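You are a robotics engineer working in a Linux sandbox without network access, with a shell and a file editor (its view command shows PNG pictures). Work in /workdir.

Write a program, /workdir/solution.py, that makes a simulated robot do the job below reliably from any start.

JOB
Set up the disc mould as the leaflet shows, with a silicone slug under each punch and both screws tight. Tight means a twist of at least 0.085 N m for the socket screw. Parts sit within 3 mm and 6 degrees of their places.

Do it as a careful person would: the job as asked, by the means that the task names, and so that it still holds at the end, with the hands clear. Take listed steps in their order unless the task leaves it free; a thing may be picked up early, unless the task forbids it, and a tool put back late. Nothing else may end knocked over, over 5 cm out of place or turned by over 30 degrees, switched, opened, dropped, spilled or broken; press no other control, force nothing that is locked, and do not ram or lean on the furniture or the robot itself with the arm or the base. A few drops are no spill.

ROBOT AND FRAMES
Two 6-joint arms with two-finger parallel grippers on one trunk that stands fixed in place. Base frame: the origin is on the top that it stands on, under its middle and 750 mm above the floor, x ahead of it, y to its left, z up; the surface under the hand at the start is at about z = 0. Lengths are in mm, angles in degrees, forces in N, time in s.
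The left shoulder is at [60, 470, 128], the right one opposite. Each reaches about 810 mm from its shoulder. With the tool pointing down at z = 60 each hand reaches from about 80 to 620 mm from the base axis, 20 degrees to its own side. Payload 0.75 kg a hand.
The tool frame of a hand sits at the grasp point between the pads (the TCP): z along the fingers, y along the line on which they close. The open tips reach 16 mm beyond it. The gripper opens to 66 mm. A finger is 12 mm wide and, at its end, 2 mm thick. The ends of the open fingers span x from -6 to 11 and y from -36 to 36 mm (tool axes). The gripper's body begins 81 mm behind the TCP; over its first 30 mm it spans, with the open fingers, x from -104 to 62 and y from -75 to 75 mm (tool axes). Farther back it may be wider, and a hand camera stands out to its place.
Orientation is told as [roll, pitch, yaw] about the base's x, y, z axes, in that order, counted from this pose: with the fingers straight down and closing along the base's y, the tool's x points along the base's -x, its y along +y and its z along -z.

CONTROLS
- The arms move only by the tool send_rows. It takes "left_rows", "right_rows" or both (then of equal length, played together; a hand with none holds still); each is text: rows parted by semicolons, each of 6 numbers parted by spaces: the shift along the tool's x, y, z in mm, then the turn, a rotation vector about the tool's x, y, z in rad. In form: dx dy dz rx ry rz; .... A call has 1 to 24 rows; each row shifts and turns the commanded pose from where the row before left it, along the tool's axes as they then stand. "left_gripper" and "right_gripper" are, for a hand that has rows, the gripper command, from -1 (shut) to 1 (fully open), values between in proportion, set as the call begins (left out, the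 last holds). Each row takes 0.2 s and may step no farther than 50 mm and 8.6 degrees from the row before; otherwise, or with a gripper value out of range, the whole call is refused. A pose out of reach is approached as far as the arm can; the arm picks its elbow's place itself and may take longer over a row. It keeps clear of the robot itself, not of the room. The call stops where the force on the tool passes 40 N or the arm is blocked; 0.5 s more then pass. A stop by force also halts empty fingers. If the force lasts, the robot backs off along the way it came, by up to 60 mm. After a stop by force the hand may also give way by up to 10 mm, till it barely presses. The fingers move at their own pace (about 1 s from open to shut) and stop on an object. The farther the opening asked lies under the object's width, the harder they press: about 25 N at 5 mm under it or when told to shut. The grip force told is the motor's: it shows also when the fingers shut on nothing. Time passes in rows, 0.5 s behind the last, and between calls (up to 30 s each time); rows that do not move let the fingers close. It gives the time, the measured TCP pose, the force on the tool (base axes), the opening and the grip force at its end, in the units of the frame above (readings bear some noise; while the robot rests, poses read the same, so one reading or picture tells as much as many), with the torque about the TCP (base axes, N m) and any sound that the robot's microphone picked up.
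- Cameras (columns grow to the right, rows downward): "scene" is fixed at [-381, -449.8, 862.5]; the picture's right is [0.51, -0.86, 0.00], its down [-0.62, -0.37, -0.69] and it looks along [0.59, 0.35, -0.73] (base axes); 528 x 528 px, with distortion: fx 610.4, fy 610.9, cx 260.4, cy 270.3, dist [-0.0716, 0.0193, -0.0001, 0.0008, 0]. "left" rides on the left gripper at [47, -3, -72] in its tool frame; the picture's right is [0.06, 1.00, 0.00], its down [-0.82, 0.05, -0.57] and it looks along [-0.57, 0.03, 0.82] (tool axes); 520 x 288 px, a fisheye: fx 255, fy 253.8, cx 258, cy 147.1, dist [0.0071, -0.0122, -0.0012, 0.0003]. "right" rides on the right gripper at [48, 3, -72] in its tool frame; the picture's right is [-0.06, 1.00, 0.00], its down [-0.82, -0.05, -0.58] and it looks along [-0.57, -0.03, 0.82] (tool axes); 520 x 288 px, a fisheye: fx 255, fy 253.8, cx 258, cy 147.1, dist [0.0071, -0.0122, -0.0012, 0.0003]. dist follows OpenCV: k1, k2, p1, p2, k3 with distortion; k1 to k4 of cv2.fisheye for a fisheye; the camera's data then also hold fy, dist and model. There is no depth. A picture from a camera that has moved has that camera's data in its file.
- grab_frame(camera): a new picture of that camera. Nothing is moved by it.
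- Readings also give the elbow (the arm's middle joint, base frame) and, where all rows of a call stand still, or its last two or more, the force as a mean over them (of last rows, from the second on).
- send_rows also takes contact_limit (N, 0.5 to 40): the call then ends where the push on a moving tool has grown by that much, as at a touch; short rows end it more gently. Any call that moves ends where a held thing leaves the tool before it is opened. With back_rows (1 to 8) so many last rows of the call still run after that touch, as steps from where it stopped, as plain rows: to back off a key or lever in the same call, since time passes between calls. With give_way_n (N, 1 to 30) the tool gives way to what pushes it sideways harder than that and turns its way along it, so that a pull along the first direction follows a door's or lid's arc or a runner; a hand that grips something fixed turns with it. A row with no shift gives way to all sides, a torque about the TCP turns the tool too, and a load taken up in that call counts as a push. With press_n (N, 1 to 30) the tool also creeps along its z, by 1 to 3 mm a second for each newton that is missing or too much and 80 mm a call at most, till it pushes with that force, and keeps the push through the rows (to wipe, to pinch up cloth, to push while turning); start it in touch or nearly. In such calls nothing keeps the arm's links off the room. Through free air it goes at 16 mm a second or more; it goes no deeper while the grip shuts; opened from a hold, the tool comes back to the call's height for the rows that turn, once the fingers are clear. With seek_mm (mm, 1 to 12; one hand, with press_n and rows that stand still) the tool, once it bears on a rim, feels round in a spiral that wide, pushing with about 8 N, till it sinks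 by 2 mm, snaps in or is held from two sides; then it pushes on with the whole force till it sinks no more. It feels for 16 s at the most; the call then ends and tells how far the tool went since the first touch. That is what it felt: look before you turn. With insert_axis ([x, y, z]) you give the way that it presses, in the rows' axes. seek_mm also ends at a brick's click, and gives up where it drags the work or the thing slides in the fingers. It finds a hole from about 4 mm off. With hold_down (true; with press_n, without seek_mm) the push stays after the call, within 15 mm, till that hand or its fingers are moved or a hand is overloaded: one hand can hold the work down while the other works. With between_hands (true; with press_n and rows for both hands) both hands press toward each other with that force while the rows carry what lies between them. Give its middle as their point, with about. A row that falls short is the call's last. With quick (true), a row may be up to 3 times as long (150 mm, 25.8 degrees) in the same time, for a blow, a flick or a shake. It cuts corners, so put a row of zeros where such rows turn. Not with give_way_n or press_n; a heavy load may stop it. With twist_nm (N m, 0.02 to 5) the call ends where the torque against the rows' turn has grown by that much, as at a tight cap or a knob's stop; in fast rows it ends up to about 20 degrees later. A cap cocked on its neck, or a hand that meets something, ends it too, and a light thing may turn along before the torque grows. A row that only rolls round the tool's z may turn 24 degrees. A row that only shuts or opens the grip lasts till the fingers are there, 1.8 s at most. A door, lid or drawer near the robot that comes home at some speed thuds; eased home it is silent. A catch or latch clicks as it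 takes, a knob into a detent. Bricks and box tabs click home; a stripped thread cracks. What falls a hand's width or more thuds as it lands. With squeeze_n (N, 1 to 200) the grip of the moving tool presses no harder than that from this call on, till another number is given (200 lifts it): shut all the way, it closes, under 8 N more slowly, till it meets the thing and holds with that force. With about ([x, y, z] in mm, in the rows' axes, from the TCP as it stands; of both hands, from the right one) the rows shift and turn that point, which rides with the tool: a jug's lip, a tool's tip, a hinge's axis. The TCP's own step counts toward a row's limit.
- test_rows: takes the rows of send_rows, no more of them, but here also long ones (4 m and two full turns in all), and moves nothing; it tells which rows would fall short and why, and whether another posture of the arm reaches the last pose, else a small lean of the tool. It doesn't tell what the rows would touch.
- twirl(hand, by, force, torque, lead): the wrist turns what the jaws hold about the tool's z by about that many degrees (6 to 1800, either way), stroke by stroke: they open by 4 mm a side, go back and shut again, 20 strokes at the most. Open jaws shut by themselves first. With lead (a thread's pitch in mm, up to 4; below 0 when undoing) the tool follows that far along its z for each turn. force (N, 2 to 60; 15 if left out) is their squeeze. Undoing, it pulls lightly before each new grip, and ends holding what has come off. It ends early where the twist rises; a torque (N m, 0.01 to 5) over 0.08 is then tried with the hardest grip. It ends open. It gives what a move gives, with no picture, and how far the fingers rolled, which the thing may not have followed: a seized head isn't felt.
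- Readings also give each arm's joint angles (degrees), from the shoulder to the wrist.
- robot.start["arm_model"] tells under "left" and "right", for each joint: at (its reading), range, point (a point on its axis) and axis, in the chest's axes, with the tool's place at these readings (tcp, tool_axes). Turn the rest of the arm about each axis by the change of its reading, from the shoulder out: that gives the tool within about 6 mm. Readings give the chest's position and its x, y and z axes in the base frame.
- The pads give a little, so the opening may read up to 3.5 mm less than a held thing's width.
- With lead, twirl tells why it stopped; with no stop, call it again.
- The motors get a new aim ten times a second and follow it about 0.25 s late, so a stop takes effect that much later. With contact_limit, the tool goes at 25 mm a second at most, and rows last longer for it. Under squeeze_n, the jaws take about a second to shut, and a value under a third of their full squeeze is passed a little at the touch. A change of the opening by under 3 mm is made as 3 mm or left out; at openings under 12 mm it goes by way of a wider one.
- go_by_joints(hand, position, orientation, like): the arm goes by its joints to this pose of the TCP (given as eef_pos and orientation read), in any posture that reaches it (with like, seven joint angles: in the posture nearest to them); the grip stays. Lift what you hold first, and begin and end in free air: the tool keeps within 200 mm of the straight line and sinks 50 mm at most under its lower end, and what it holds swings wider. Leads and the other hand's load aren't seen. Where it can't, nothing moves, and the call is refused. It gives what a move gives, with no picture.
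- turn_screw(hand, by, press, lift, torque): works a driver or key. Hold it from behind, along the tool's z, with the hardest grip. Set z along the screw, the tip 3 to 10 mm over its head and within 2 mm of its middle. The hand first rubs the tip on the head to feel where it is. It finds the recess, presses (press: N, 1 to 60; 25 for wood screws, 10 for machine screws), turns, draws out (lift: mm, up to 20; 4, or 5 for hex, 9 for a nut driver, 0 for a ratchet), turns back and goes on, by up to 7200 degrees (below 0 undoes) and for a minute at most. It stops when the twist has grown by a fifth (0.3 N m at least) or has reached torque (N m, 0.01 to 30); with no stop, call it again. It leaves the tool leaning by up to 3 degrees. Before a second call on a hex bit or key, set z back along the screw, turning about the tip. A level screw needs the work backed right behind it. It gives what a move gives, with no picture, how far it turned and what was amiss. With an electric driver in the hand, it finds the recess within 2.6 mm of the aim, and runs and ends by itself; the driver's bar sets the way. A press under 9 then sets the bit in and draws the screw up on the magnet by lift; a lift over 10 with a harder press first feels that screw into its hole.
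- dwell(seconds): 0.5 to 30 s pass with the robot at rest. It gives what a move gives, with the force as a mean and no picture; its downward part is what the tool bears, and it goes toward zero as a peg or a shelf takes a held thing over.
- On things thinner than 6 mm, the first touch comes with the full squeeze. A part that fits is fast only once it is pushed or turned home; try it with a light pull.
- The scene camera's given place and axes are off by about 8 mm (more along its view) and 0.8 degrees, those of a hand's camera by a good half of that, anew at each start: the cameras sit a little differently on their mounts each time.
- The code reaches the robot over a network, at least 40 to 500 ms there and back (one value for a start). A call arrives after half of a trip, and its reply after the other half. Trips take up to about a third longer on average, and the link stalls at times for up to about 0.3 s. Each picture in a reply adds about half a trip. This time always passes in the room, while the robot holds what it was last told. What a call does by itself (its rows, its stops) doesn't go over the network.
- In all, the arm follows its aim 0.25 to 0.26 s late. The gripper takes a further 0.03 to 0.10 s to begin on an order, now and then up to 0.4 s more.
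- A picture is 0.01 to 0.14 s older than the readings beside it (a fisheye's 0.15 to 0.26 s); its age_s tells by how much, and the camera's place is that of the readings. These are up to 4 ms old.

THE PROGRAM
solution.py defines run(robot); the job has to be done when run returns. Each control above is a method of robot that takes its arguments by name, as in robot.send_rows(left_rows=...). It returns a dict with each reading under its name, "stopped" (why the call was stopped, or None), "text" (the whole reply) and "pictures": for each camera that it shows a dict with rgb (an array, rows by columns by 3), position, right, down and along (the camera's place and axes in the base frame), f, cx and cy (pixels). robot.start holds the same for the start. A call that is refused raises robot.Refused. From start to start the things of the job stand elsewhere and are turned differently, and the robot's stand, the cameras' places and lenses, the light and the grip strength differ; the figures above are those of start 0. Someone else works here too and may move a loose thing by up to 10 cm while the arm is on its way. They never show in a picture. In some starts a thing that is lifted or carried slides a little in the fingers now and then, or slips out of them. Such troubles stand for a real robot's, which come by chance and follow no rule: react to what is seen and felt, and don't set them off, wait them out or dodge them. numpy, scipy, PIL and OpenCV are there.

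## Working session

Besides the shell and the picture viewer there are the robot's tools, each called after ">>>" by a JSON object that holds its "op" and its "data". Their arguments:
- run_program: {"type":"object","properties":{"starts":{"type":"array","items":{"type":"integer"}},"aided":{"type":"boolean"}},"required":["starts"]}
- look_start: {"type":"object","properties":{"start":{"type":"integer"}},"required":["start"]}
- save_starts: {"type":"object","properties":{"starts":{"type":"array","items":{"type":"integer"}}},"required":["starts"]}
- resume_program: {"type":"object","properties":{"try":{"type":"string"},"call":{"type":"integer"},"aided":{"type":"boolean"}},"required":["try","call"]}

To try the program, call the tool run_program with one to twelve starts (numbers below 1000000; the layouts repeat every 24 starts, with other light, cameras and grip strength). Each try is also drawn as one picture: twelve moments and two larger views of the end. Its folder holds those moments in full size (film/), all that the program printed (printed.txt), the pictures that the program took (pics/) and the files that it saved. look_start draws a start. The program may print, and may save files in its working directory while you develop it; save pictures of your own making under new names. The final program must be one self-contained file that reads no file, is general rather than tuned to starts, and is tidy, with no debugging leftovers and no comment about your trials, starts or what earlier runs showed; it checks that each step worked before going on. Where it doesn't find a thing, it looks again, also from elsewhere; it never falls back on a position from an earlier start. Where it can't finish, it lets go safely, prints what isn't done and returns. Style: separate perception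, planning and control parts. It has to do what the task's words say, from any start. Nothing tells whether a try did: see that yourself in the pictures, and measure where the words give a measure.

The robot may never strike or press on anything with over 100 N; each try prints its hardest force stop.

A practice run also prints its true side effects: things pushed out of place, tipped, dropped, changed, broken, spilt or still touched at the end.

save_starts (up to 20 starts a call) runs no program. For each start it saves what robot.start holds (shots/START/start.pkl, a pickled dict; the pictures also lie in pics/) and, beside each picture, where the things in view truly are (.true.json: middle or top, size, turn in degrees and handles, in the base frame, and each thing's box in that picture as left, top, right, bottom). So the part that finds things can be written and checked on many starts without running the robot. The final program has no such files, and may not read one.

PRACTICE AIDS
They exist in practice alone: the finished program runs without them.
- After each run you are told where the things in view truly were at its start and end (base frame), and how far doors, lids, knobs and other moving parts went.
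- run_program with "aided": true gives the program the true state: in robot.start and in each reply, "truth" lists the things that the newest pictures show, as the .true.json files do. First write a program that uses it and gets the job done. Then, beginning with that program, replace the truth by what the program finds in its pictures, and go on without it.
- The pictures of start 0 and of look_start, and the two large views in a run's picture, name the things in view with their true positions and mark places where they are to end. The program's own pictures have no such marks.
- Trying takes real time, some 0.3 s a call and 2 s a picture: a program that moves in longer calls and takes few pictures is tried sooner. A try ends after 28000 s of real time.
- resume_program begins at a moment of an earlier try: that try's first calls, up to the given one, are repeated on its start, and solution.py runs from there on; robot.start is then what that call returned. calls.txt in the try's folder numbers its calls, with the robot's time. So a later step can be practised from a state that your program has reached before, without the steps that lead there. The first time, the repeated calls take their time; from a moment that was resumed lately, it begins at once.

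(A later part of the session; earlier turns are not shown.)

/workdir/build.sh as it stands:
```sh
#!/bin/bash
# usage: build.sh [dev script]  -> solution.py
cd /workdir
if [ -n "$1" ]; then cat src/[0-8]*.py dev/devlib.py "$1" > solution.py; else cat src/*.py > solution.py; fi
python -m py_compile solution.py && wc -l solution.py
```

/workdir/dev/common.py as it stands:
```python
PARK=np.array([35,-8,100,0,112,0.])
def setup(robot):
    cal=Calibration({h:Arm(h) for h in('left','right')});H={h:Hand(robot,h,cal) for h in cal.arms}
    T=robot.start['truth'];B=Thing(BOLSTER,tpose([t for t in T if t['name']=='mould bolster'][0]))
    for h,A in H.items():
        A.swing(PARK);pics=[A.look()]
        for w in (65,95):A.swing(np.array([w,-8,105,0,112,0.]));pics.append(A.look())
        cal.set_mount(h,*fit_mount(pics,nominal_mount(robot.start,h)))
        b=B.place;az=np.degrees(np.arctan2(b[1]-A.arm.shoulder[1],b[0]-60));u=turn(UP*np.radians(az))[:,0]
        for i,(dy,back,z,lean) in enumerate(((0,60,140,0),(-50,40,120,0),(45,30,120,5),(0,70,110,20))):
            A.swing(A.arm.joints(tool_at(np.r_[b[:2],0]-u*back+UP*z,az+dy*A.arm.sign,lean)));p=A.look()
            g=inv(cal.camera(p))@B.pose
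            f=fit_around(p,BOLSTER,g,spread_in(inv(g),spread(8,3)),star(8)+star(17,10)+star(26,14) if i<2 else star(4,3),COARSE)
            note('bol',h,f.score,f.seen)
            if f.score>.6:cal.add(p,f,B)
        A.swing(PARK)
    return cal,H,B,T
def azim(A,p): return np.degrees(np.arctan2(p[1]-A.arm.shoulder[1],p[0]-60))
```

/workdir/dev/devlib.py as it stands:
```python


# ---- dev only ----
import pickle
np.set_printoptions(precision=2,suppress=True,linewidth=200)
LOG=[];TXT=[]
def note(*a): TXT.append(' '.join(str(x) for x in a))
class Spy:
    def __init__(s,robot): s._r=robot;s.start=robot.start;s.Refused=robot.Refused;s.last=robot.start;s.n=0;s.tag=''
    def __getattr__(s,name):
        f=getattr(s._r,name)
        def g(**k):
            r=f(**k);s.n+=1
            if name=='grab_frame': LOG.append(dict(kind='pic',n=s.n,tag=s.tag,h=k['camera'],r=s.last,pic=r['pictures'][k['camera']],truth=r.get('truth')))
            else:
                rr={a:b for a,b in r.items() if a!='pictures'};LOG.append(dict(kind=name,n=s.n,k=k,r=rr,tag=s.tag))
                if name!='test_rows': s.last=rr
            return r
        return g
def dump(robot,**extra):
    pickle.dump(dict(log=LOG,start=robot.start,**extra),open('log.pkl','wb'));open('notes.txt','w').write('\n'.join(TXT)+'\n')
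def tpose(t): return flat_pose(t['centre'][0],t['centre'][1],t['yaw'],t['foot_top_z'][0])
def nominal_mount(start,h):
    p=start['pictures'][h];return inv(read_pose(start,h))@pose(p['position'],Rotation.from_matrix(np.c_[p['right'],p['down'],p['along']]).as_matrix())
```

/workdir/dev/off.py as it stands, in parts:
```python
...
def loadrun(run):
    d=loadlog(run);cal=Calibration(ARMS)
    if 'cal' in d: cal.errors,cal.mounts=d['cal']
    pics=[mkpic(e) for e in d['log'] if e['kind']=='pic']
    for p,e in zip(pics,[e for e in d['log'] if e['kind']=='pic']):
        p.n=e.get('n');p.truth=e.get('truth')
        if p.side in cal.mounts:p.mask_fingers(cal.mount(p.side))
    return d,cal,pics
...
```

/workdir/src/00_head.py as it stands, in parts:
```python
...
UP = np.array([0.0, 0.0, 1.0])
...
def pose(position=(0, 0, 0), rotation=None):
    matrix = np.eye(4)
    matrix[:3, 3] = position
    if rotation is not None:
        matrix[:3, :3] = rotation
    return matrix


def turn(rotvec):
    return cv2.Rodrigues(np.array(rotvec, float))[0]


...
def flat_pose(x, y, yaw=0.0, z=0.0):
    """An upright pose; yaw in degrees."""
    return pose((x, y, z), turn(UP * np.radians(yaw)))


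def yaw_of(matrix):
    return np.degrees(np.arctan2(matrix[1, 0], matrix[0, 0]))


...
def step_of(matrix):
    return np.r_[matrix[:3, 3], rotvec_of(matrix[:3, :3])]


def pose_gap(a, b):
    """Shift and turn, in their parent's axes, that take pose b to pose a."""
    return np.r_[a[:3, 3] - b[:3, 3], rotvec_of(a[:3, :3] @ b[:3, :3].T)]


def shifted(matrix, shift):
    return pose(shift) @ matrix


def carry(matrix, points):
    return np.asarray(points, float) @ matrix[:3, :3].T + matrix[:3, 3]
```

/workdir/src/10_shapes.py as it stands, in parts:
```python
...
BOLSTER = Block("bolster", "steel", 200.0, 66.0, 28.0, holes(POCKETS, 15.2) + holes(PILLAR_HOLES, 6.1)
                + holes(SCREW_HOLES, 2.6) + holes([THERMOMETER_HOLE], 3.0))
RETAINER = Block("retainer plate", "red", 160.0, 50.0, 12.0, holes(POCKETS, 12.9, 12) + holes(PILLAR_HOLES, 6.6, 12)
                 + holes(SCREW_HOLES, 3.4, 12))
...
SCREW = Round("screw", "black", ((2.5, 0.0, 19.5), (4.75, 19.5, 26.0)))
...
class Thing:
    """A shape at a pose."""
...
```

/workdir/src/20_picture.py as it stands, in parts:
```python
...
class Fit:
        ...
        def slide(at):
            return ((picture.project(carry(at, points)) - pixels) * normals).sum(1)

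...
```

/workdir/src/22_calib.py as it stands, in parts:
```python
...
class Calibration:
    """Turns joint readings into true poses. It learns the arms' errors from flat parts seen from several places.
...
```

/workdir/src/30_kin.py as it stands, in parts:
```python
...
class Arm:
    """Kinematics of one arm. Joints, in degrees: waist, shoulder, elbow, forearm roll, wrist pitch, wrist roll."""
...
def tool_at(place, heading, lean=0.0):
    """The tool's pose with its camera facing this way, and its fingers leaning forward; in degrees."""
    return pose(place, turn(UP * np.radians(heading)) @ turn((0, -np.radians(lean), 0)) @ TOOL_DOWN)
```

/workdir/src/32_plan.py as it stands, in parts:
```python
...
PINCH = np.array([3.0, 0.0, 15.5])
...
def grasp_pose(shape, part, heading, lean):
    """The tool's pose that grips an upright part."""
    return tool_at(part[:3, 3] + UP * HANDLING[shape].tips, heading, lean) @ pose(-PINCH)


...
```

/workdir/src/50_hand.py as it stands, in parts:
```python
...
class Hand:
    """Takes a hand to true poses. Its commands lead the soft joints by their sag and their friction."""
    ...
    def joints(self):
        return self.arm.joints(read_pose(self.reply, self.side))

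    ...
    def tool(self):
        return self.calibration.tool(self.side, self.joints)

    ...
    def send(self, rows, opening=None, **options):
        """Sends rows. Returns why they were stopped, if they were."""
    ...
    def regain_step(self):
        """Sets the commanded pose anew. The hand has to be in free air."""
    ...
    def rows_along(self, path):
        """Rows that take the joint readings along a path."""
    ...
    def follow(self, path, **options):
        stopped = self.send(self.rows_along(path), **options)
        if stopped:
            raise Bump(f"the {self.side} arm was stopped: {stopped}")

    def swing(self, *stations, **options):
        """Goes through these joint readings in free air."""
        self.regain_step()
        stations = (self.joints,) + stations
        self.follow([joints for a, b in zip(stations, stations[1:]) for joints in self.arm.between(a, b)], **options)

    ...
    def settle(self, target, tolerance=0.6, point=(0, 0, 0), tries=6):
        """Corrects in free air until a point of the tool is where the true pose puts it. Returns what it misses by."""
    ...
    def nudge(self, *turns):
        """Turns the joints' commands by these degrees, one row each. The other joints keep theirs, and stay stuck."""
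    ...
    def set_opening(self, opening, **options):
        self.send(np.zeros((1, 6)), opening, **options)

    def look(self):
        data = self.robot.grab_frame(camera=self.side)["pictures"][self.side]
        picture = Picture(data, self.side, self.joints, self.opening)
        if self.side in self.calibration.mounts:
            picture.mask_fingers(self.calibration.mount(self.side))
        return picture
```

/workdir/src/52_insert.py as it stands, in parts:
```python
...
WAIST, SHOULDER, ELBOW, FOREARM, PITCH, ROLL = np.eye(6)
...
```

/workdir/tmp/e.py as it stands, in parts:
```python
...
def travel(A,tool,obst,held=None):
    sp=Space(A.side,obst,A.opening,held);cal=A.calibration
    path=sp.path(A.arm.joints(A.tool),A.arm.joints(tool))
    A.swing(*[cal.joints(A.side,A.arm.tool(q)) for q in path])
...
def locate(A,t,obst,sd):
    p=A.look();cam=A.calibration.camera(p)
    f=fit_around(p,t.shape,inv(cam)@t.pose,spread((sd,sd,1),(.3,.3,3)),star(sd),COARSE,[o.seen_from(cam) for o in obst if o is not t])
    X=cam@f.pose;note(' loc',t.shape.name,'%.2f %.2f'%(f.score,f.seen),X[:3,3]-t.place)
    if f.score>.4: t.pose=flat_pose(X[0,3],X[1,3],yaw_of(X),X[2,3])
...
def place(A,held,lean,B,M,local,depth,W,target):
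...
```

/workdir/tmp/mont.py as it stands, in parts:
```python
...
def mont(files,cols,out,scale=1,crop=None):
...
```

```bash
cd /workdir && cat runs/012*/notes.txt
```

```text
pick screw 0 60.0
 loc screw 0.73 1.00 [-0.85 -0.51 -0.05]
 loc screw 0.63 1.00 [-0.42 -0.01 -0.14]
 at 1.1618252258158104 [ 0.8   0.63 -0.26  0.13 -0.39  0.17]
 shut 8.5 24.8
 held 0.80 0.61 [-0.48  0.19 -0.2  -0.73  0.34  0.29] gap 8.5
 held 0.86 0.62 [-0.11 -0.03 -0.1  -0.05  1.57 -0.04] gap 8.5
 mould 0.80 0.61 [ 0.47  0.92 -0.46] target 0.91 0.33 [-0.25  0.26  0.17]
 held 0.72 0.62 [ 0.03 -0.   -0.   -0.16  0.22  0.02] gap 8.5
 mould 0.84 0.55 [ 0.35  1.17 -0.35] target 0.94 0.27 [-0.22  0.34  0.12]
 aimed [ 0.71 -0.08  2.16  0.46  0.38 -0.02] 5
 peck False [-0.21 -1.39  0.72  0.18  0.6   0.06] 3.5167252381129845
 held 0.77 0.62 [ 0.01 -0.02  0.03  0.03  0.31 -0.03] gap 8.5
 mould 0.82 0.55 [ 0.23  1.38 -0.28] target 0.94 0.26 [-0.21  0.33  0.11]
  seen [-0.52 -1.55  0.64  0.18  0.92  0.08]
 wiggle True [-4.1  -0.6  -3.83  0.3   2.02  0.03] -1.0680354069188347
 sink False [-1.02 -1.13 -5.78  0.2   1.22  0.14] 3.6702907463533188
 sink True [ -1.84  -0.43 -13.2    0.28   1.32  -0.15] 2.814686670340053
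 held 0.51 0.62 [-0.32 -0.07 -0.19  0.25  3.28 -0.14] gap 8.5
 mould 0.84 0.53 [ 0.5   0.55 -0.7 ] target 0.94 0.17 [ 0.05 -0.32  0.06]
 now [ -1.4    0.26 -12.37   0.32   4.62  -0.06]
[([148.0, 26.0, 39.0], 0)]
pick screw 0 75.0
 loc screw 0.69 1.00 [-2.23 -0.6   0.04]
 loc screw 0.71 1.00 [-0.02  0.33  0.04]
 at 0.8134154555168952 [ 0.79  0.14 -0.29 -0.29  0.13  0.08]
 shut 8.8 25.2
 held 0.82 0.64 [ 0.07  0.3   0.03 -0.42  0.76  0.05] gap 8.8
 held 0.75 0.63 [ 0.05 -0.07  0.04 -0.26  0.11 -0.  ] gap 8.8
 mould 0.79 0.62 [ 0.22 -0.18 -0.19] target 0.94 0.35 [0.53 0.28 0.01]
 held 0.73 0.64 [-0.05 -0.    0.07  0.23  1.15 -0.02] gap 8.8
 mould 0.76 0.49 [ 0.35  0.05 -0.04] target 0.93 0.29 [ 0.44  0.25 -0.01]
 aimed [ 1.29  0.72  5.1  -0.43  0.95  0.06] 15
 peck False [ 0.75  0.85  4.75 -0.39  1.25 -0.01] 2.9012273868130625
 held 0.68 0.63 [-0.01  0.02  0.07 -0.3   0.22  0.05] gap 8.8
 mould 0.79 0.45 [0.53 0.35 0.07] target 0.93 0.28 [0.48 0.27 0.03]
  seen [ 0.32  1.05  4.54 -0.07  1.45 -0.05]
 wiggle True [-3.33 -0.11 -3.62 -0.14  2.86 -0.04] 2.835243200418497
 sink False [-3.33 -0.11 -3.62 -0.14  2.86 -0.04] 2.835243200418497
 sink False [-1.09 -0.33 -8.69 -0.07  2.73  0.21] 4.381735994484632
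 sink False [ -2.23   0.04 -11.91   0.04   2.92   0.08] 3.3112347314656394
 held 0.52 0.63 [-0.37  0.05  0.15 -0.59 -7.04  0.17] gap 8.8
 mould 0.69 0.32 [-0.17 -0.21  0.11] target 0.90 0.29 [-0.43 -0.94  0.1 ]
 now [  3.02  -0.63 -12.18   0.06  -4.14   0.03]
[([148.0, 26.0, 39.0], 0)]
0.9794043509998638 [-0.08 -0.96  0.16  0.    0.    0.  ] 99
None  [('stopped', None), ('clock', 415.3), ('fingers rolled', 500.0), ('strokes', 7)] [   0.83    0.26   -1.98    0.17    0.32 -137.08] 66.0 [1.9 4.9 1.2]
[{'name': 'socket screw', 'centre': [148.0, 26.0, 39.0], 'size': [10.0, 10.0, 26.0], 'yaw': -74.0, 'tilt': 0, 'foot_top_z': [26.0, 52.0]}]
the grip shut on nothing  [('stopped', 'the grip shut on nothing'), ('clock', 496.4), ('fingers rolled', 370.0), ('strokes', 3)] [-4.72  5.41 -7.81  0.19  0.84 -5.48] 40.5 [-3.   0.8  3.9]
[{'name': 'socket screw', 'centre': [148.0, 26.0, 39.0], 'size': [10.0, 10.0, 26.0], 'yaw': -74.0, 'tilt': 0, 'foot_top_z': [26.0, 52.0]}]
the jaws are shut, and hold nothing  [('stopped', 'the jaws are shut, and hold nothing'), ('clock', 499.1), ('fingers rolled', 0.0), ('strokes', 0)] [-4.96  4.93 -7.7   0.02  0.91 -6.66] 40.1 [-3.6 -2.1  0.7]
[{'name': 'socket screw', 'centre': [148.0, 26.0, 39.0], 'size': [10.0, 10.0, 26.0], 'yaw': -74.0, 'tilt': 0, 'foot_top_z': [26.0, 52.0]}]
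the jaws are shut, and hold nothing  [('stopped', 'the jaws are shut, and hold nothing'), ('clock', 501.8), ('fingers rolled', 0.0), ('strokes', 0)] [-5.08  4.93 -7.61 -0.14  0.89 -6.95] 39.8 [-4.4 -4.1  0.7]
[{'name': 'socket screw', 'centre': [148.0, 26.0, 39.0], 'size': [10.0, 10.0, 26.0], 'yaw': -74.0, 'tilt': 0, 'foot_top_z': [26.0, 52.0]}]
```

```bash
cd /workdir && grep -n twirl runs/012_start0/calls.txt; python - <<'E'
from dev.off import *
d,cal,pics=loadrun('012_start0')
ps=[p for p in pics if p.tag=='twirl']
mont([p.raw[...,::-1] for p in ps[:3]]+[[p for p in pics if p.tag=='screw1'][-1].raw[...,::-1]],2,'tmp/a.png',1.2)
print([e for e in d['log'] if e['kind']=='twirl'][0]['r']['text'][-900:])
E
cat > dev/e6.py <<'E'
def run(robot):
    robot=Spy(robot);cal=None
    try:
        d=pickle.load(open('/workdir/runs/010_start0/log.pkl','rb'))
        cal=Calibration({h:Arm(h) for h in('left','right')});cal.errors,cal.mounts=d['cal'];H={h:Hand(robot,h,cal) for h in cal.arms};B=Thing(BOLSTER,d['B'])
        A=H['right'];A.regain_step();t=Thing(SCREW,B.pose@flat_pose(56,13,0,26))
        A.slide(shifted(A.tool,UP*20));A.set_opening(22);locate(A,t,[],1.5);hd0=azim(A,t.place);z=t.place[2]+21.5
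        G=lambda hd,z:tool_at(np.r_[t.place[:2],z],hd)@pose(-PINCH+(1,0,0))
        def arc(a,b,z0,z1,n): return [cal.joints('right',G(hd0+a+(b-a)*k/n,z0+(z1-z0)*k/n)) for k in range(1,n+1)]
        mz=lambda:A.tool[:3,2]@A.reply['right_moment']
        A.swing(cal.joints('right',G(hd0+120,z+20)));A.slide(G(hd0+120,z),5)
        for s in range(12):
            A.set_opening(18);m=A.settle(G(hd0+120,z),.8,PINCH,4);A.set_opening(0);out=[];gap=A.opening
            z1=max(z-.55,41.8)
            for k in range(4):
                A.follow(arc(120-60*k,60-60*k,z+(z1-z)*k/4,z+(z1-z)*(k+1)/4,8));out.append((mz(),(A.arm.joints(A.command)-A.joints)[5],A.opening))
            z=z1;A.look();out=np.array(out);note(s,'%.1f'%m,gap,out[:,0],out[:,1],out[:,2],pose_gap(A.tool,G(hd0-120,z))[:3],[(x['centre'][2],x['yaw']) for x in LOG[-1]['truth'] if 'screw' in x['name'] and x['centre'][0]>200])
            A.set_opening(18);A.follow(arc(-120,120,z,z,30))
        A.slide(shifted(A.tool,UP*40));A.look();note([x for x in LOG[-1]['truth'] if 'screw' in x['name']])
    finally: dump(robot,cal=(cal.errors,cal.mounts),B=B.pose)
E
cat dev/common.py dev/e4lib.py dev/e6.py > tmp/e.py; ./build.sh tmp/e.py
```

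```text
236:236 415.3 s twirl
238:238 496.4 s twirl
240:240 499.1 s twirl
242:242 501.8 s twirl
clock: 415.3
left_eef_pos: [257.5, 343.4, 243.2]
left_orientation: [4.3, 24.4, -33.1]
left_ft_force: [0.4, -0.6, -0.8]
left_mean force: [-0.11, -0.09, 0.06]
left_moment: [0.0, -0.01, 0.02]
left_finger_gap: 57.5
left_gripper_force: 0.0
left_joint angles: [35.5, -8.0, 0.0, 99.7, -3.6, 112.9, 0.8]
left_elbow: [74.0, 460.0, 432.9]
right_eef_pos: [250.9, -60.2, 61.9]
right_orientation: [4.2, -1.3, -75.9]
right_ft_force: [1.9, 4.9, 1.2]
right_mean force: [1.49, 4.45, 1.42]
right_moment: [-0.24, 0.08, -0.03]
right_finger_gap: 66.0
right_gripper_force: 0.0
right_joint angles: [66.9, 22.9, 0.0, 90.8, -4.5, 64.9, 144.5]
right_elbow: [127.0, -312.0, 381.0]
chest position: [0.0, -0.2, 127.8]
chest axes: [[1.0, 0.0, 0.0], [0.0, 1.0, 0.0], [0.0, 0.0, 1.0]]
fingers rolled: 500.0
strokes: 7
1201 solution.py
```

View /workdir/tmp/a.png

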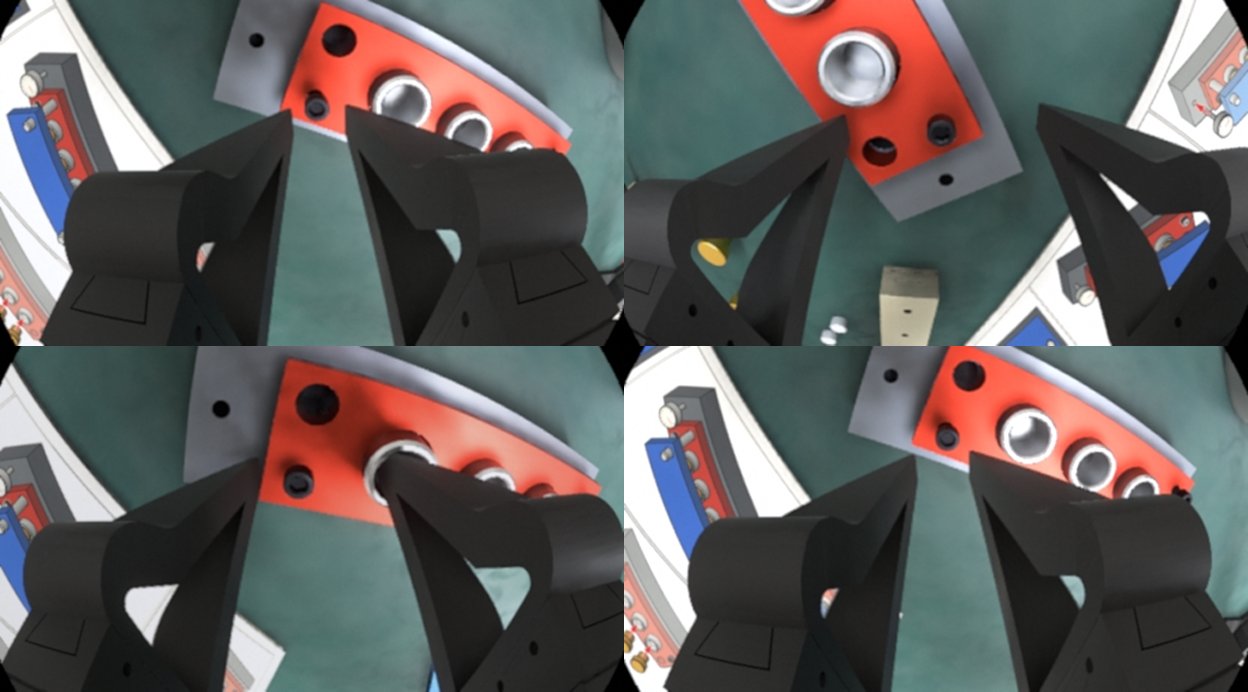

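>>> {"op": "resume_program", "data": {"try": "012_start0", "call": 235, "aided": true}}

```text
start 0: the program ran to its end; ended at 635 s after 150 calls; force stops 0; side effects: none; picture: runs/013_start0/film.png
truly, at the start (base frame, mm): mould bolster middle [206.0, -31.0, 14.0], turned -53.0 degrees; cavity insert middle [71.0, 120.0, 20.0], turned -108.0 degrees; silicone slug middle [161.0, -240.0, 6.0], turned -119.0 degrees; brass punch middle [105.0, -194.0, 14.0], turned -66.0 degrees; cavity insert middle [74.0, 179.0, 20.0], turned -60.0 degrees; silicone slug middle [193.0, -302.0, 6.0], turned -57.0 degrees; brass punch middle [99.0, -280.0, 14.0], turned -79.0 degrees; silicone slug middle [179.0, -339.0, 6.0], turned -87.0 degrees; brass punch middle [178.0, -400.0, 14.0], turned -81.0 degrees; retainer plate middle [176.0, 216.0, 6.0], turned -89.0 degrees; press plate middle [280.0, 218.0, 6.0], turned -115.0 degrees; guide pillar middle [257.0, -312.0, 44.0], turned -88.0 degrees; guide pillar middle [259.0, -362.0, 44.0], turned -88.0 degrees; stem thermometer middle [262.0, -420.0, 28.0], turned -88.0 degrees; socket screw middle [253.0, -222.0, 26.0], turned -88.0 degrees; socket screw middle [255.0, -264.0, 26.0], turned -88.0 degrees
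truly, at the end (base frame, mm): mould bolster middle [206.0, -31.0, 14.0], turned -53.0 degrees; cavity insert middle [220.0, -51.0, 30.0], turned -88.0 degrees; silicone slug middle [161.0, -240.0, 6.0], turned -119.0 degrees; brass punch middle [105.0, -194.0, 14.0], turned -66.0 degrees; cavity insert middle [198.0, -22.0, 30.0], turned -42.0 degrees; silicone slug middle [193.0, -302.0, 6.0], turned -57.0 degrees; brass punch middle [99.0, -280.0, 14.0], turned -79.0 degrees; cavity insert middle [177.0, 7.0, 30.0], turned -103.0 degrees; silicone slug middle [179.0, -339.0, 6.0], turned -87.0 degrees; brass punch middle [178.0, -400.0, 14.0], turned -81.0 degrees; retainer plate middle [199.0, -22.0, 34.0], turned -54.0 degrees; press plate middle [280.0, 218.0, 6.0], turned -115.0 degrees; guide pillar middle [257.0, -312.0, 44.0], turned -88.0 degrees; guide pillar middle [259.0, -362.0, 44.0], turned -88.0 degrees; socket screw middle [148.0, 25.0, 39.0], turned -74.0 degrees; socket screw middle [249.0, -68.0, 33.0], turned -151.0 degrees
```

```bash
cd /workdir && cat runs/013*/notes.txt
```

```text
 loc screw 0.64 1.00 [-0.07 -0.1  -0.16]
0 0.8 8.8 [-0.01 -0.04  0.   -0.07] [0.38 0.5  0.68 0.46] [8.8 8.8 8.8 8.8] [0.11 0.1  0.  ] []
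1 1.4 8.8 [-0.04 -0.06  0.   -0.03] [0.53 0.58 0.61 0.37] [8.5 8.5 8.5 8.5] [ 0.07  0.36 -0.17] []
2 0.6 8.5 [-0.02 -0.04  0.04 -0.08] [0.34 0.46 0.28 0.38] [8.5 8.5 8.5 8.5] [-0.57  1.02 -0.04] []
3 0.7 8.5 [-0.01 -0.07 -0.05 -0.  ] [0.7  0.45 0.79 0.5 ] [8.5 8.5 8.5 8.5] [-0.14  0.63  0.22] []
4 0.8 8.5 [-0.01 -0.05 -0.01 -0.07] [0.57 0.42 0.7  0.56] [8.5 8.5 8.5 8.5] [-0.57  0.76 -0.76] []
5 1.2 8.5 [ 0.01 -0.04 -0.03  0.04] [0.85 0.59 0.84 0.59] [8.5 8.5 8.5 8.5] [-0.58  0.53 -1.33] []
6 0.5 8.5 [-0.03 -0.07 -0.05 -0.  ] [0.32 0.82 0.84 0.4 ] [8.5 8.5 8.5 8.5] [-0.5   0.92 -0.6 ] []
7 0.7 8.5 [ 0.   -0.05 -0.05 -0.  ] [0.84 0.87 1.   0.64] [8.5 8.5 8.5 8.5] [-0.41  0.25 -0.71] []
8 0.6 8.5 [-0.09 -0.06 -0.03  0.04] [0.89 0.72 0.69 0.61] [8.5 8.5 8.5 8.5] [-0.78  0.55 -0.16] []
9 0.7 7.8 [-0.11 -0.02 -0.01 -0.02] [1.57 0.9  0.91 0.75] [7.8 7.8 7.8 7.8] [ 0.26 -0.71  1.41] []
10 0.4 8.5 [-0.01 -0.04 -0.04 -0.02] [0.73 0.7  0.88 0.63] [8.2 7.8 7.8 7.8] [ 1.13 -1.95  1.41] []
11 0.7 8.5 [-0.02 -0.1  -0.04 -0.09] [1.09 1.13 1.05 1.3 ] [8.5 8.5 8.5 8.5] [ 0.57 -1.37  0.12] []
[{'name': 'socket screw', 'centre': [148.0, 25.0, 39.0], 'size': [10.0, 10.0, 26.0], 'yaw': -74.0, 'tilt': 0, 'foot_top_z': [26.0, 52.0]}]
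```

```bash
cd /workdir
cat > dev/e7.py <<'E'
def run(robot):
    robot=Spy(robot);cal=None
    try:
        d=pickle.load(open('/workdir/runs/010_start0/log.pkl','rb'))
        cal=Calibration({h:Arm(h) for h in('left','right')});cal.errors,cal.mounts=d['cal'];H={h:Hand(robot,h,cal) for h in cal.arms};B=Thing(BOLSTER,d['B'])
        for h,xy,z0,tw in(('right',(56,13),20,(.05,.07,.085,.1,.12,.14,.17,.2,.1,.12)),('left',(-80,-13),26,(.03,.04,.05,.06,.07,.085))):
            A=H[h];A.regain_step();t=Thing(SCREW,B.pose@flat_pose(*xy,0,z0));hd0=azim(A,t.place);z=z0+21.8
            G=lambda hd,z:tool_at(np.r_[t.place[:2],z],hd)@pose(-PINCH+(1,0,0))
            A.set_opening(20);A.swing(cal.joints(h,G(hd0,z+90)));A.slide(G(hd0,z+18));locate(A,t,[],1.5)
            def arc(a,b,z0,z1,n): return [cal.joints(h,G(hd0+a+(b-a)*k/n,z0+(z1-z0)*k/n)) for k in range(1,n+1)]
            mz=lambda:A.tool[:3,2]@A.reply[h+'_moment']
            A.slide(G(hd0+45,z+18));A.slide(G(hd0+45,z),5)
            for w in tw:
                A.set_opening(18);A.regain_step();A.slide(G(hd0+45,z));m=A.settle(G(hd0+45,z),.8,PINCH,4);A.set_opening(0);gap=A.opening;q0=A.joints
                r=A.send(A.rows_along(arc(45,-45,z,z,22)),twist_nm=w)
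                note(h,w,gap,A.opening,'turned',(A.joints-q0)[5],mz(),r,carry(A.tool,PINCH)[2])
            A.set_opening(18);A.slide(shifted(A.tool,UP*60));A.look();note([(x['centre'],x['yaw']) for x in LOG[-1]['truth'] if 'screw' in x['name']]);A.swing(PARK)
    finally: dump(robot,cal=(cal.errors,cal.mounts),B=B.pose)
E
cat dev/common.py dev/e4lib.py dev/e7.py > tmp/e.py; ./build.sh tmp/e.py; tail -1 runs/013_start0/calls.txt
```

```text
1199 solution.py
385 634.9 s grab_frame
```

>>> {"op": "resume_program", "data": {"try": "013_start0", "call": 385, "aided": true}}

```text
start 0: the program ran to its end; ended at 971 s after 148 calls; force stops 0; side effects: none; picture: runs/014_start0/film.png
truly, at the start (base frame, mm): mould bolster middle [206.0, -31.0, 14.0], turned -53.0 degrees; cavity insert middle [71.0, 120.0, 20.0], turned -108.0 degrees; silicone slug middle [161.0, -240.0, 6.0], turned -119.0 degrees; brass punch middle [105.0, -194.0, 14.0], turned -66.0 degrees; cavity insert middle [74.0, 179.0, 20.0], turned -60.0 degrees; silicone slug middle [193.0, -302.0, 6.0], turned -57.0 degrees; brass punch middle [99.0, -280.0, 14.0], turned -79.0 degrees; silicone slug middle [179.0, -339.0, 6.0], turned -87.0 degrees; brass punch middle [178.0, -400.0, 14.0], turned -81.0 degrees; retainer plate middle [176.0, 216.0, 6.0], turned -89.0 degrees; press plate middle [280.0, 218.0, 6.0], turned -115.0 degrees; guide pillar middle [257.0, -312.0, 44.0], turned -88.0 degrees; guide pillar middle [259.0, -362.0, 44.0], turned -88.0 degrees; stem thermometer middle [262.0, -420.0, 28.0], turned -88.0 degrees; socket screw middle [253.0, -222.0, 26.0], turned -88.0 degrees; socket screw middle [255.0, -264.0, 26.0], turned -88.0 degrees
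truly, at the end (base frame, mm): mould bolster middle [206.0, -31.0, 14.0], turned -54.0 degrees; cavity insert middle [220.0, -51.0, 30.0], turned -88.0 degrees; silicone slug middle [161.0, -240.0, 6.0], turned -119.0 degrees; brass punch middle [105.0, -194.0, 14.0], turned -66.0 degrees; cavity insert middle [198.0, -22.0, 30.0], turned -43.0 degrees; silicone slug middle [193.0, -302.0, 6.0], turned -57.0 degrees; brass punch middle [99.0, -280.0, 14.0], turned -79.0 degrees; cavity insert middle [177.0, 7.0, 30.0], turned -104.0 degrees; silicone slug middle [179.0, -339.0, 6.0], turned -87.0 degrees; brass punch middle [178.0, -400.0, 14.0], turned -81.0 degrees; retainer plate middle [199.0, -22.0, 34.0], turned -54.0 degrees; press plate middle [280.0, 218.0, 6.0], turned -115.0 degrees; guide pillar middle [257.0, -312.0, 44.0], turned -88.0 degrees; guide pillar middle [259.0, -362.0, 44.0], turned -88.0 degrees; stem thermometer middle [262.0, -420.0, 28.0], turned -88.0 degrees; socket screw middle [148.0, 26.0, 37.0], turned 101.0 degrees
```

```bash
cd /workdir && cat runs/014*/notes.txt
```

```text
 loc screw 0.73 1.00 [-0.11  0.01 -0.24]
right 0.05 8.5 8.8 turned 63.027116395226685 0.09004126748522104 stopped in row 16 (right hand): the torque grew by the amount asked; the commanded pose is now the measured one 41.414123380614356
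right 0.07 8.5 8.8 turned 11.286744883683284 0.05972284837527495 stopped in row 4 (right hand): the torque grew by the amount asked; the commanded pose is now the measured one 41.747739949821984
right 0.085 7.8 7.8 turned 58.33341274174035 0.00020787788617987848 stopped in row 17 (right hand): the torque grew by the amount asked; the commanded pose is now the measured one 43.36891418478635
right 0.1 8.5 8.8 turned 89.05026445938248 -0.020508315489356756 None 41.314310264816086
right 0.12 8.5 8.8 turned 89.01565871876613 -0.049783390958942214 None 41.37162758087981
right 0.14 8.5 8.8 turned 89.37286864744468 -0.07189209481078555 None 41.956876388468096
right 0.17 8.5 8.8 turned 88.74341048444376 -0.1095669848639181 None 41.3325908698742
right 0.2 8.5 8.8 turned 89.38443094035426 -0.05010822354361106 None 42.09828541438731
right 0.1 8.5 8.8 turned 89.08776179129072 -0.09032509903782866 None 42.326628424167026
right 0.12 8.5 8.8 turned 88.76610985106498 -0.15997954473606452 None 41.79697052206369
[([148.0, 25.0, 39.0], -74.0), ([249.0, -68.0, 33.0], -160.0)]
 loc screw 0.61 1.00 [-0.02 -0.79  0.25]
left 0.03 8.8 8.5 turned -89.9905304340173 -0.021248866194144126 None 46.93879471497359
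left 0.04 8.8 8.8 turned -89.26617620610074 -0.11916305024702144 None 47.29271347371426
left 0.05 8.8 8.5 turned -89.3627248072852 -0.0005087027825617397 None 46.44184862908175
left 0.06 8.8 8.8 turned -89.77020815367544 -0.07062475008168116 None 46.54315441024936
left 0.07 8.8 7.8 turned -89.57182635566775 -0.04972084108740993 None 47.80067063748452
left 0.085 8.8 8.8 turned -89.51097314232643 -0.010465204923255587 None 46.416986611398144
[([148.0, 26.0, 37.0], 101.0), ([249.0, -68.0, 33.0], -160.0)]
```

```bash
cd /workdir && cat > dev/e8.py <<'E'
def run(robot):
    robot=Spy(robot);cal=None
    try:
        d=pickle.load(open('/workdir/runs/010_start0/log.pkl','rb'))
        cal=Calibration({h:Arm(h) for h in('left','right')});cal.errors,cal.mounts=d['cal'];H={h:Hand(robot,h,cal) for h in cal.arms};B=Thing(BOLSTER,d['B'])
        h='right';A=H[h];A.regain_step();t=Thing(SCREW,B.pose@flat_pose(56,13,0,20));hd0=azim(A,t.place);z=41.8
        G=lambda hd,z:tool_at(np.r_[t.place[:2],z],hd)@pose(-PINCH+(1,0,0))
        A.set_opening(20);A.swing(cal.joints(h,G(hd0,z+90)));A.slide(G(hd0,z+18));locate(A,t,[],1.5)
        def arc(a,b,z0,z1,n): return [cal.joints(h,G(hd0+a+(b-a)*k/n,z0+(z1-z0)*k/n)) for k in range(1,n+1)]
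        mz=lambda:A.tool[:3,2]@A.reply[h+'_moment']
        lag=lambda:(A.arm.joints(A.command)-A.joints)[5]
        A.slide(G(hd0+45,z+18));A.slide(G(hd0+45,z),5)
        for op in(18,0):
            A.set_opening(18);A.slide(G(hd0+45,z));A.settle(G(hd0+45,z),.8,PINCH,4);A.set_opening(op);o=[]
            for k in range(20):A.follow(arc(45-4*k,41-4*k,z,z,1));o.append((lag(),mz()))
            o=np.array(o);note('open',op,o[:,0],o[:,1],o[2:].mean(0));o=[]
            for k in range(8):A.send(np.zeros((1,6)));o.append((lag(),mz()))
            o=np.array(o);note(' rest',o[:,0],o[:,1],o.mean(0))
        A.set_opening(18);A.slide(shifted(A.tool,UP*40));A.look();note([(x['centre'],x['yaw']) for x in LOG[-1]['truth'] if 'screw' in x['name']]);A.set_opening(66)
        X=grasp_pose(RETAINER,B.pose@flat_pose(-12,0,0,30),yaw_of(B.pose)+180,0)
        A.slide(shifted(X,UP*35));A.slide(X,5);A.settle(X,1,PINCH,3);A.set_opening(0);note('gap',A.opening)
        for dq in(1,1,-3,-1,2):
            A.nudge(ROLL*dq);o=[]
            for k in range(8):A.send(np.zeros((1,6)));o.append((lag(),mz()))
            o=np.array(o);note(' plate',o[:,0],o.mean(0))
        A.set_opening(66);A.slide(shifted(X,UP*70));robot.tag='key'
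        for p,hd,lean in(((35,-150,70),90,0),((45,-190,50),100,10),((70,-170,60),150,0)):
            travel(A,tool_at(p,hd,lean),[B]);A.look();note([x for x in LOG[-1]['truth'] if 'key' in x['name']])
    finally: dump(robot,cal=(cal.errors,cal.mounts),B=B.pose)
E
cat dev/common.py dev/e4lib.py dev/e8.py > tmp/e.py; ./build.sh tmp/e.py
```

```text
1210 solution.py
```

>>> {"op": "resume_program", "data": {"try": "013_start0", "call": 385, "aided": true}}

```text
start 0: the program ran to its end; ended at 799 s after 140 calls; force stops 0; side effects: none; picture: runs/015_start0/film.png
truly, at the start (base frame, mm): mould bolster middle [206.0, -31.0, 14.0], turned -53.0 degrees; cavity insert middle [71.0, 120.0, 20.0], turned -108.0 degrees; silicone slug middle [161.0, -240.0, 6.0], turned -119.0 degrees; brass punch middle [105.0, -194.0, 14.0], turned -66.0 degrees; cavity insert middle [74.0, 179.0, 20.0], turned -60.0 degrees; silicone slug middle [193.0, -302.0, 6.0], turned -57.0 degrees; brass punch middle [99.0, -280.0, 14.0], turned -79.0 degrees; silicone slug middle [179.0, -339.0, 6.0], turned -87.0 degrees; brass punch middle [178.0, -400.0, 14.0], turned -81.0 degrees; retainer plate middle [176.0, 216.0, 6.0], turned -89.0 degrees; press plate middle [280.0, 218.0, 6.0], turned -115.0 degrees; guide pillar middle [257.0, -312.0, 44.0], turned -88.0 degrees; guide pillar middle [259.0, -362.0, 44.0], turned -88.0 degrees; stem thermometer middle [262.0, -420.0, 28.0], turned -88.0 degrees; socket screw middle [253.0, -222.0, 26.0], turned -88.0 degrees; socket screw middle [255.0, -264.0, 26.0], turned -88.0 degrees
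truly, at the end (base frame, mm): mould bolster middle [206.0, -31.0, 14.0], turned -54.0 degrees; cavity insert middle [219.0, -51.0, 30.0], turned -88.0 degrees; silicone slug middle [161.0, -240.0, 6.0], turned -119.0 degrees; brass punch middle [105.0, -194.0, 14.0], turned -66.0 degrees; cavity insert middle [198.0, -22.0, 30.0], turned -42.0 degrees; silicone slug middle [193.0, -302.0, 6.0], turned -57.0 degrees; brass punch middle [99.0, -280.0, 14.0], turned -79.0 degrees; cavity insert middle [177.0, 7.0, 30.0], turned -104.0 degrees; silicone slug middle [179.0, -339.0, 6.0], turned -87.0 degrees; brass punch middle [178.0, -400.0, 14.0], turned -81.0 degrees; retainer plate middle [198.0, -23.0, 34.0], turned -53.0 degrees; press plate middle [280.0, 218.0, 6.0], turned -115.0 degrees; guide pillar middle [257.0, -312.0, 44.0], turned -88.0 degrees; guide pillar middle [259.0, -362.0, 44.0], turned -88.0 degrees; stem thermometer middle [262.0, -420.0, 28.0], turned -88.0 degrees; socket screw middle [147.0, 25.0, 39.0], turned -74.0 degrees
```

```bash
cd /workdir && cat runs/015*/notes.txt; python - <<'E'
from dev.off import *
d,cal,pics=loadrun('015_start0')
s=pickle.load(open('shots/0/start.pkl','rb'))
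d7,_,p7=loadrun('007_start0')
lf=[p for p in p7 if p.tag=='guide pillar'][2]
mont([p.raw[...,::-1] for p in pics if p.tag=='key']+[cv2.resize(s['pictures']['scene']['rgb'][90:234,230:490,::-1],None,fx=2,fy=2,interpolation=cv2.INTER_CUBIC)],2,'tmp/a.png',1.3)
E
```

```text
 loc screw 0.74 1.00 [-0.28  0.13 -0.14]
open 18 [ 0.29  0.37 -0.11  0.34  0.32 -0.12  0.15  0.16  0.55  0.28  0.55  0.29  0.38  0.26  0.4   0.09  0.32  0.11  0.27  0.2 ] [-0.03  0.04 -0.04 -0.02  0.06 -0.01  0.02  0.01 -0.04 -0.01 -0.04 -0.03  0.01  0.03 -0.06 -0.    0.02  0.03 -0.    0.02] [ 0.25 -0.  ]
 rest [0.15 0.12 0.15 0.16 0.18 0.13 0.14 0.12] [0.02 0.01 0.05 0.02 0.02 0.   0.03 0.  ] [0.14 0.02]
open 0 [0.79 0.88 0.9  0.67 0.77 0.69 0.6  0.18 0.23 0.46 0.38 0.29 0.36 1.04 0.82 0.84 0.84 1.01 0.8  0.89] [-0.14 -0.19 -0.14 -0.13 -0.1  -0.03 -0.03 -0.08 -0.06 -0.06 -0.02 -0.03 -0.08 -0.14 -0.07 -0.12 -0.11 -0.11 -0.12 -0.06] [ 0.65 -0.08]
 rest [0.63 0.63 0.53 0.53 0.53 0.53 0.53 0.53] [-0.08 -0.09 -0.07 -0.08 -0.05 -0.05 -0.08 -0.09] [ 0.55 -0.07]
[([148.0, 25.0, 39.0], -74.0), ([249.0, -68.0, 33.0], -153.0)]
gap 49.6
 plate [0.86 0.86 0.86 0.86 0.86 0.86 0.85 0.85] [ 0.85 -0.18]
 plate [1.85 1.85 1.85 1.85 1.85 1.85 1.85 1.85] [ 1.85 -0.36]
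 plate [-1.47 -1.47 -1.47 -1.48 -1.38 -1.38 -1.38 -1.38] [-1.42  0.19]
 plate [-2.32 -2.22 -2.22 -2.23 -2.23 -2.23 -2.23 -2.07] [-2.22  0.27]
 plate [0.19 0.19 0.19 0.19 0.19 0.19 0.19 0.19] [ 0.19 -0.01]
[]
[]
[]
```

View /workdir/tmp/a.png

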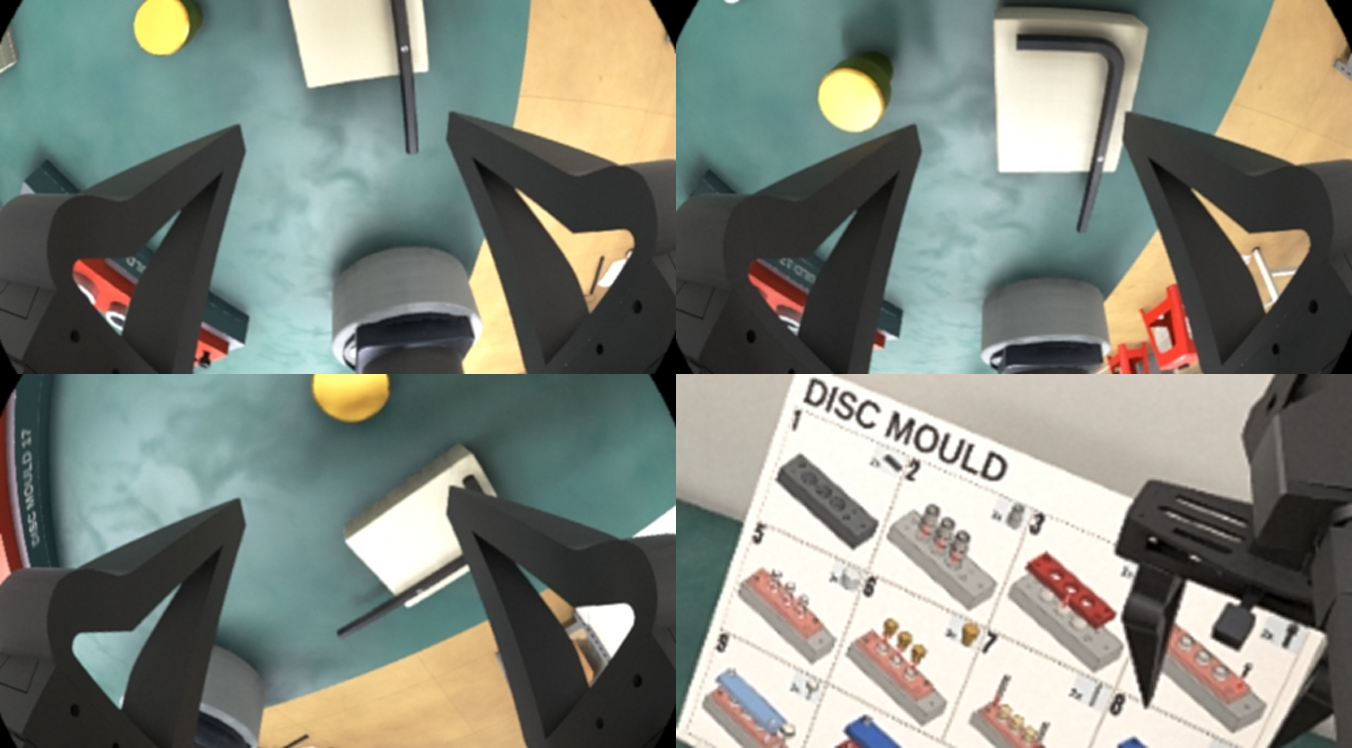

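```bash
cd /workdir
cat > dev/e2.py <<'E'
def run(robot):
    robot=Spy(robot);rng=np.random.default_rng(0)
    try:
        cal=Calibration({h:Arm(h) for h in('left','right')});A=Hand(robot,'right',cal)
        q0=A.arm.joints(tool_at((170,-60,130),75,5));A.swing(q0);c0=A.arm.joints(A.command);pt=np.array([3,0,36.])
        def play(cs):
            Ts=[A.command]+[A.arm.tool(c) for c in cs];A.send([step_of(inv(a)@b) for a,b in zip(Ts,Ts[1:])])
        F=Hand.FRICTION;an=np.linspace(0,4*np.pi,17)[1:]
        kinds={'none':[F*0],'still':[F*0]*12,'roll':[ROLL*4*(-1)**k for k in range(10)]+[F*0],
          'wig':[np.sin(a/4)*(WAIST*.35*np.cos(a)+PITCH*.6*np.sin(a)) for a in an],
          'pitch2':[PITCH*.6*(-1)**k for k in range(10)]+[F*0],
          'all2':[F*3*(1-k/12)*(-1)**k for k in range(13)],
          'all2big':[F*6*(1-k/16)*(-1)**k for k in range(17)],
          'all4':[F*2.5*(1-k/20)*np.sin(k*np.pi/2) for k in range(21)]}
        for name,pat in kinds.items():
            o=[];e=[]
            for i in range(10):
                c=c0+rng.uniform(-1,1,6)*1.2;play([c,c]+[c+p for p in pat]);o.append(c-A.joints);e.append(carry(A.arm.tool(A.joints),pt)-carry(A.arm.tool(c),pt))
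            note(name,'lag mean',np.mean(o,0),'sd',np.std(o,0),'tip sd',np.std(np.array(e)@turn(UP*np.radians(75)),0))
    finally: dump(robot)
E
./build.sh dev/e2.py
```

```text
1120 solution.py
```

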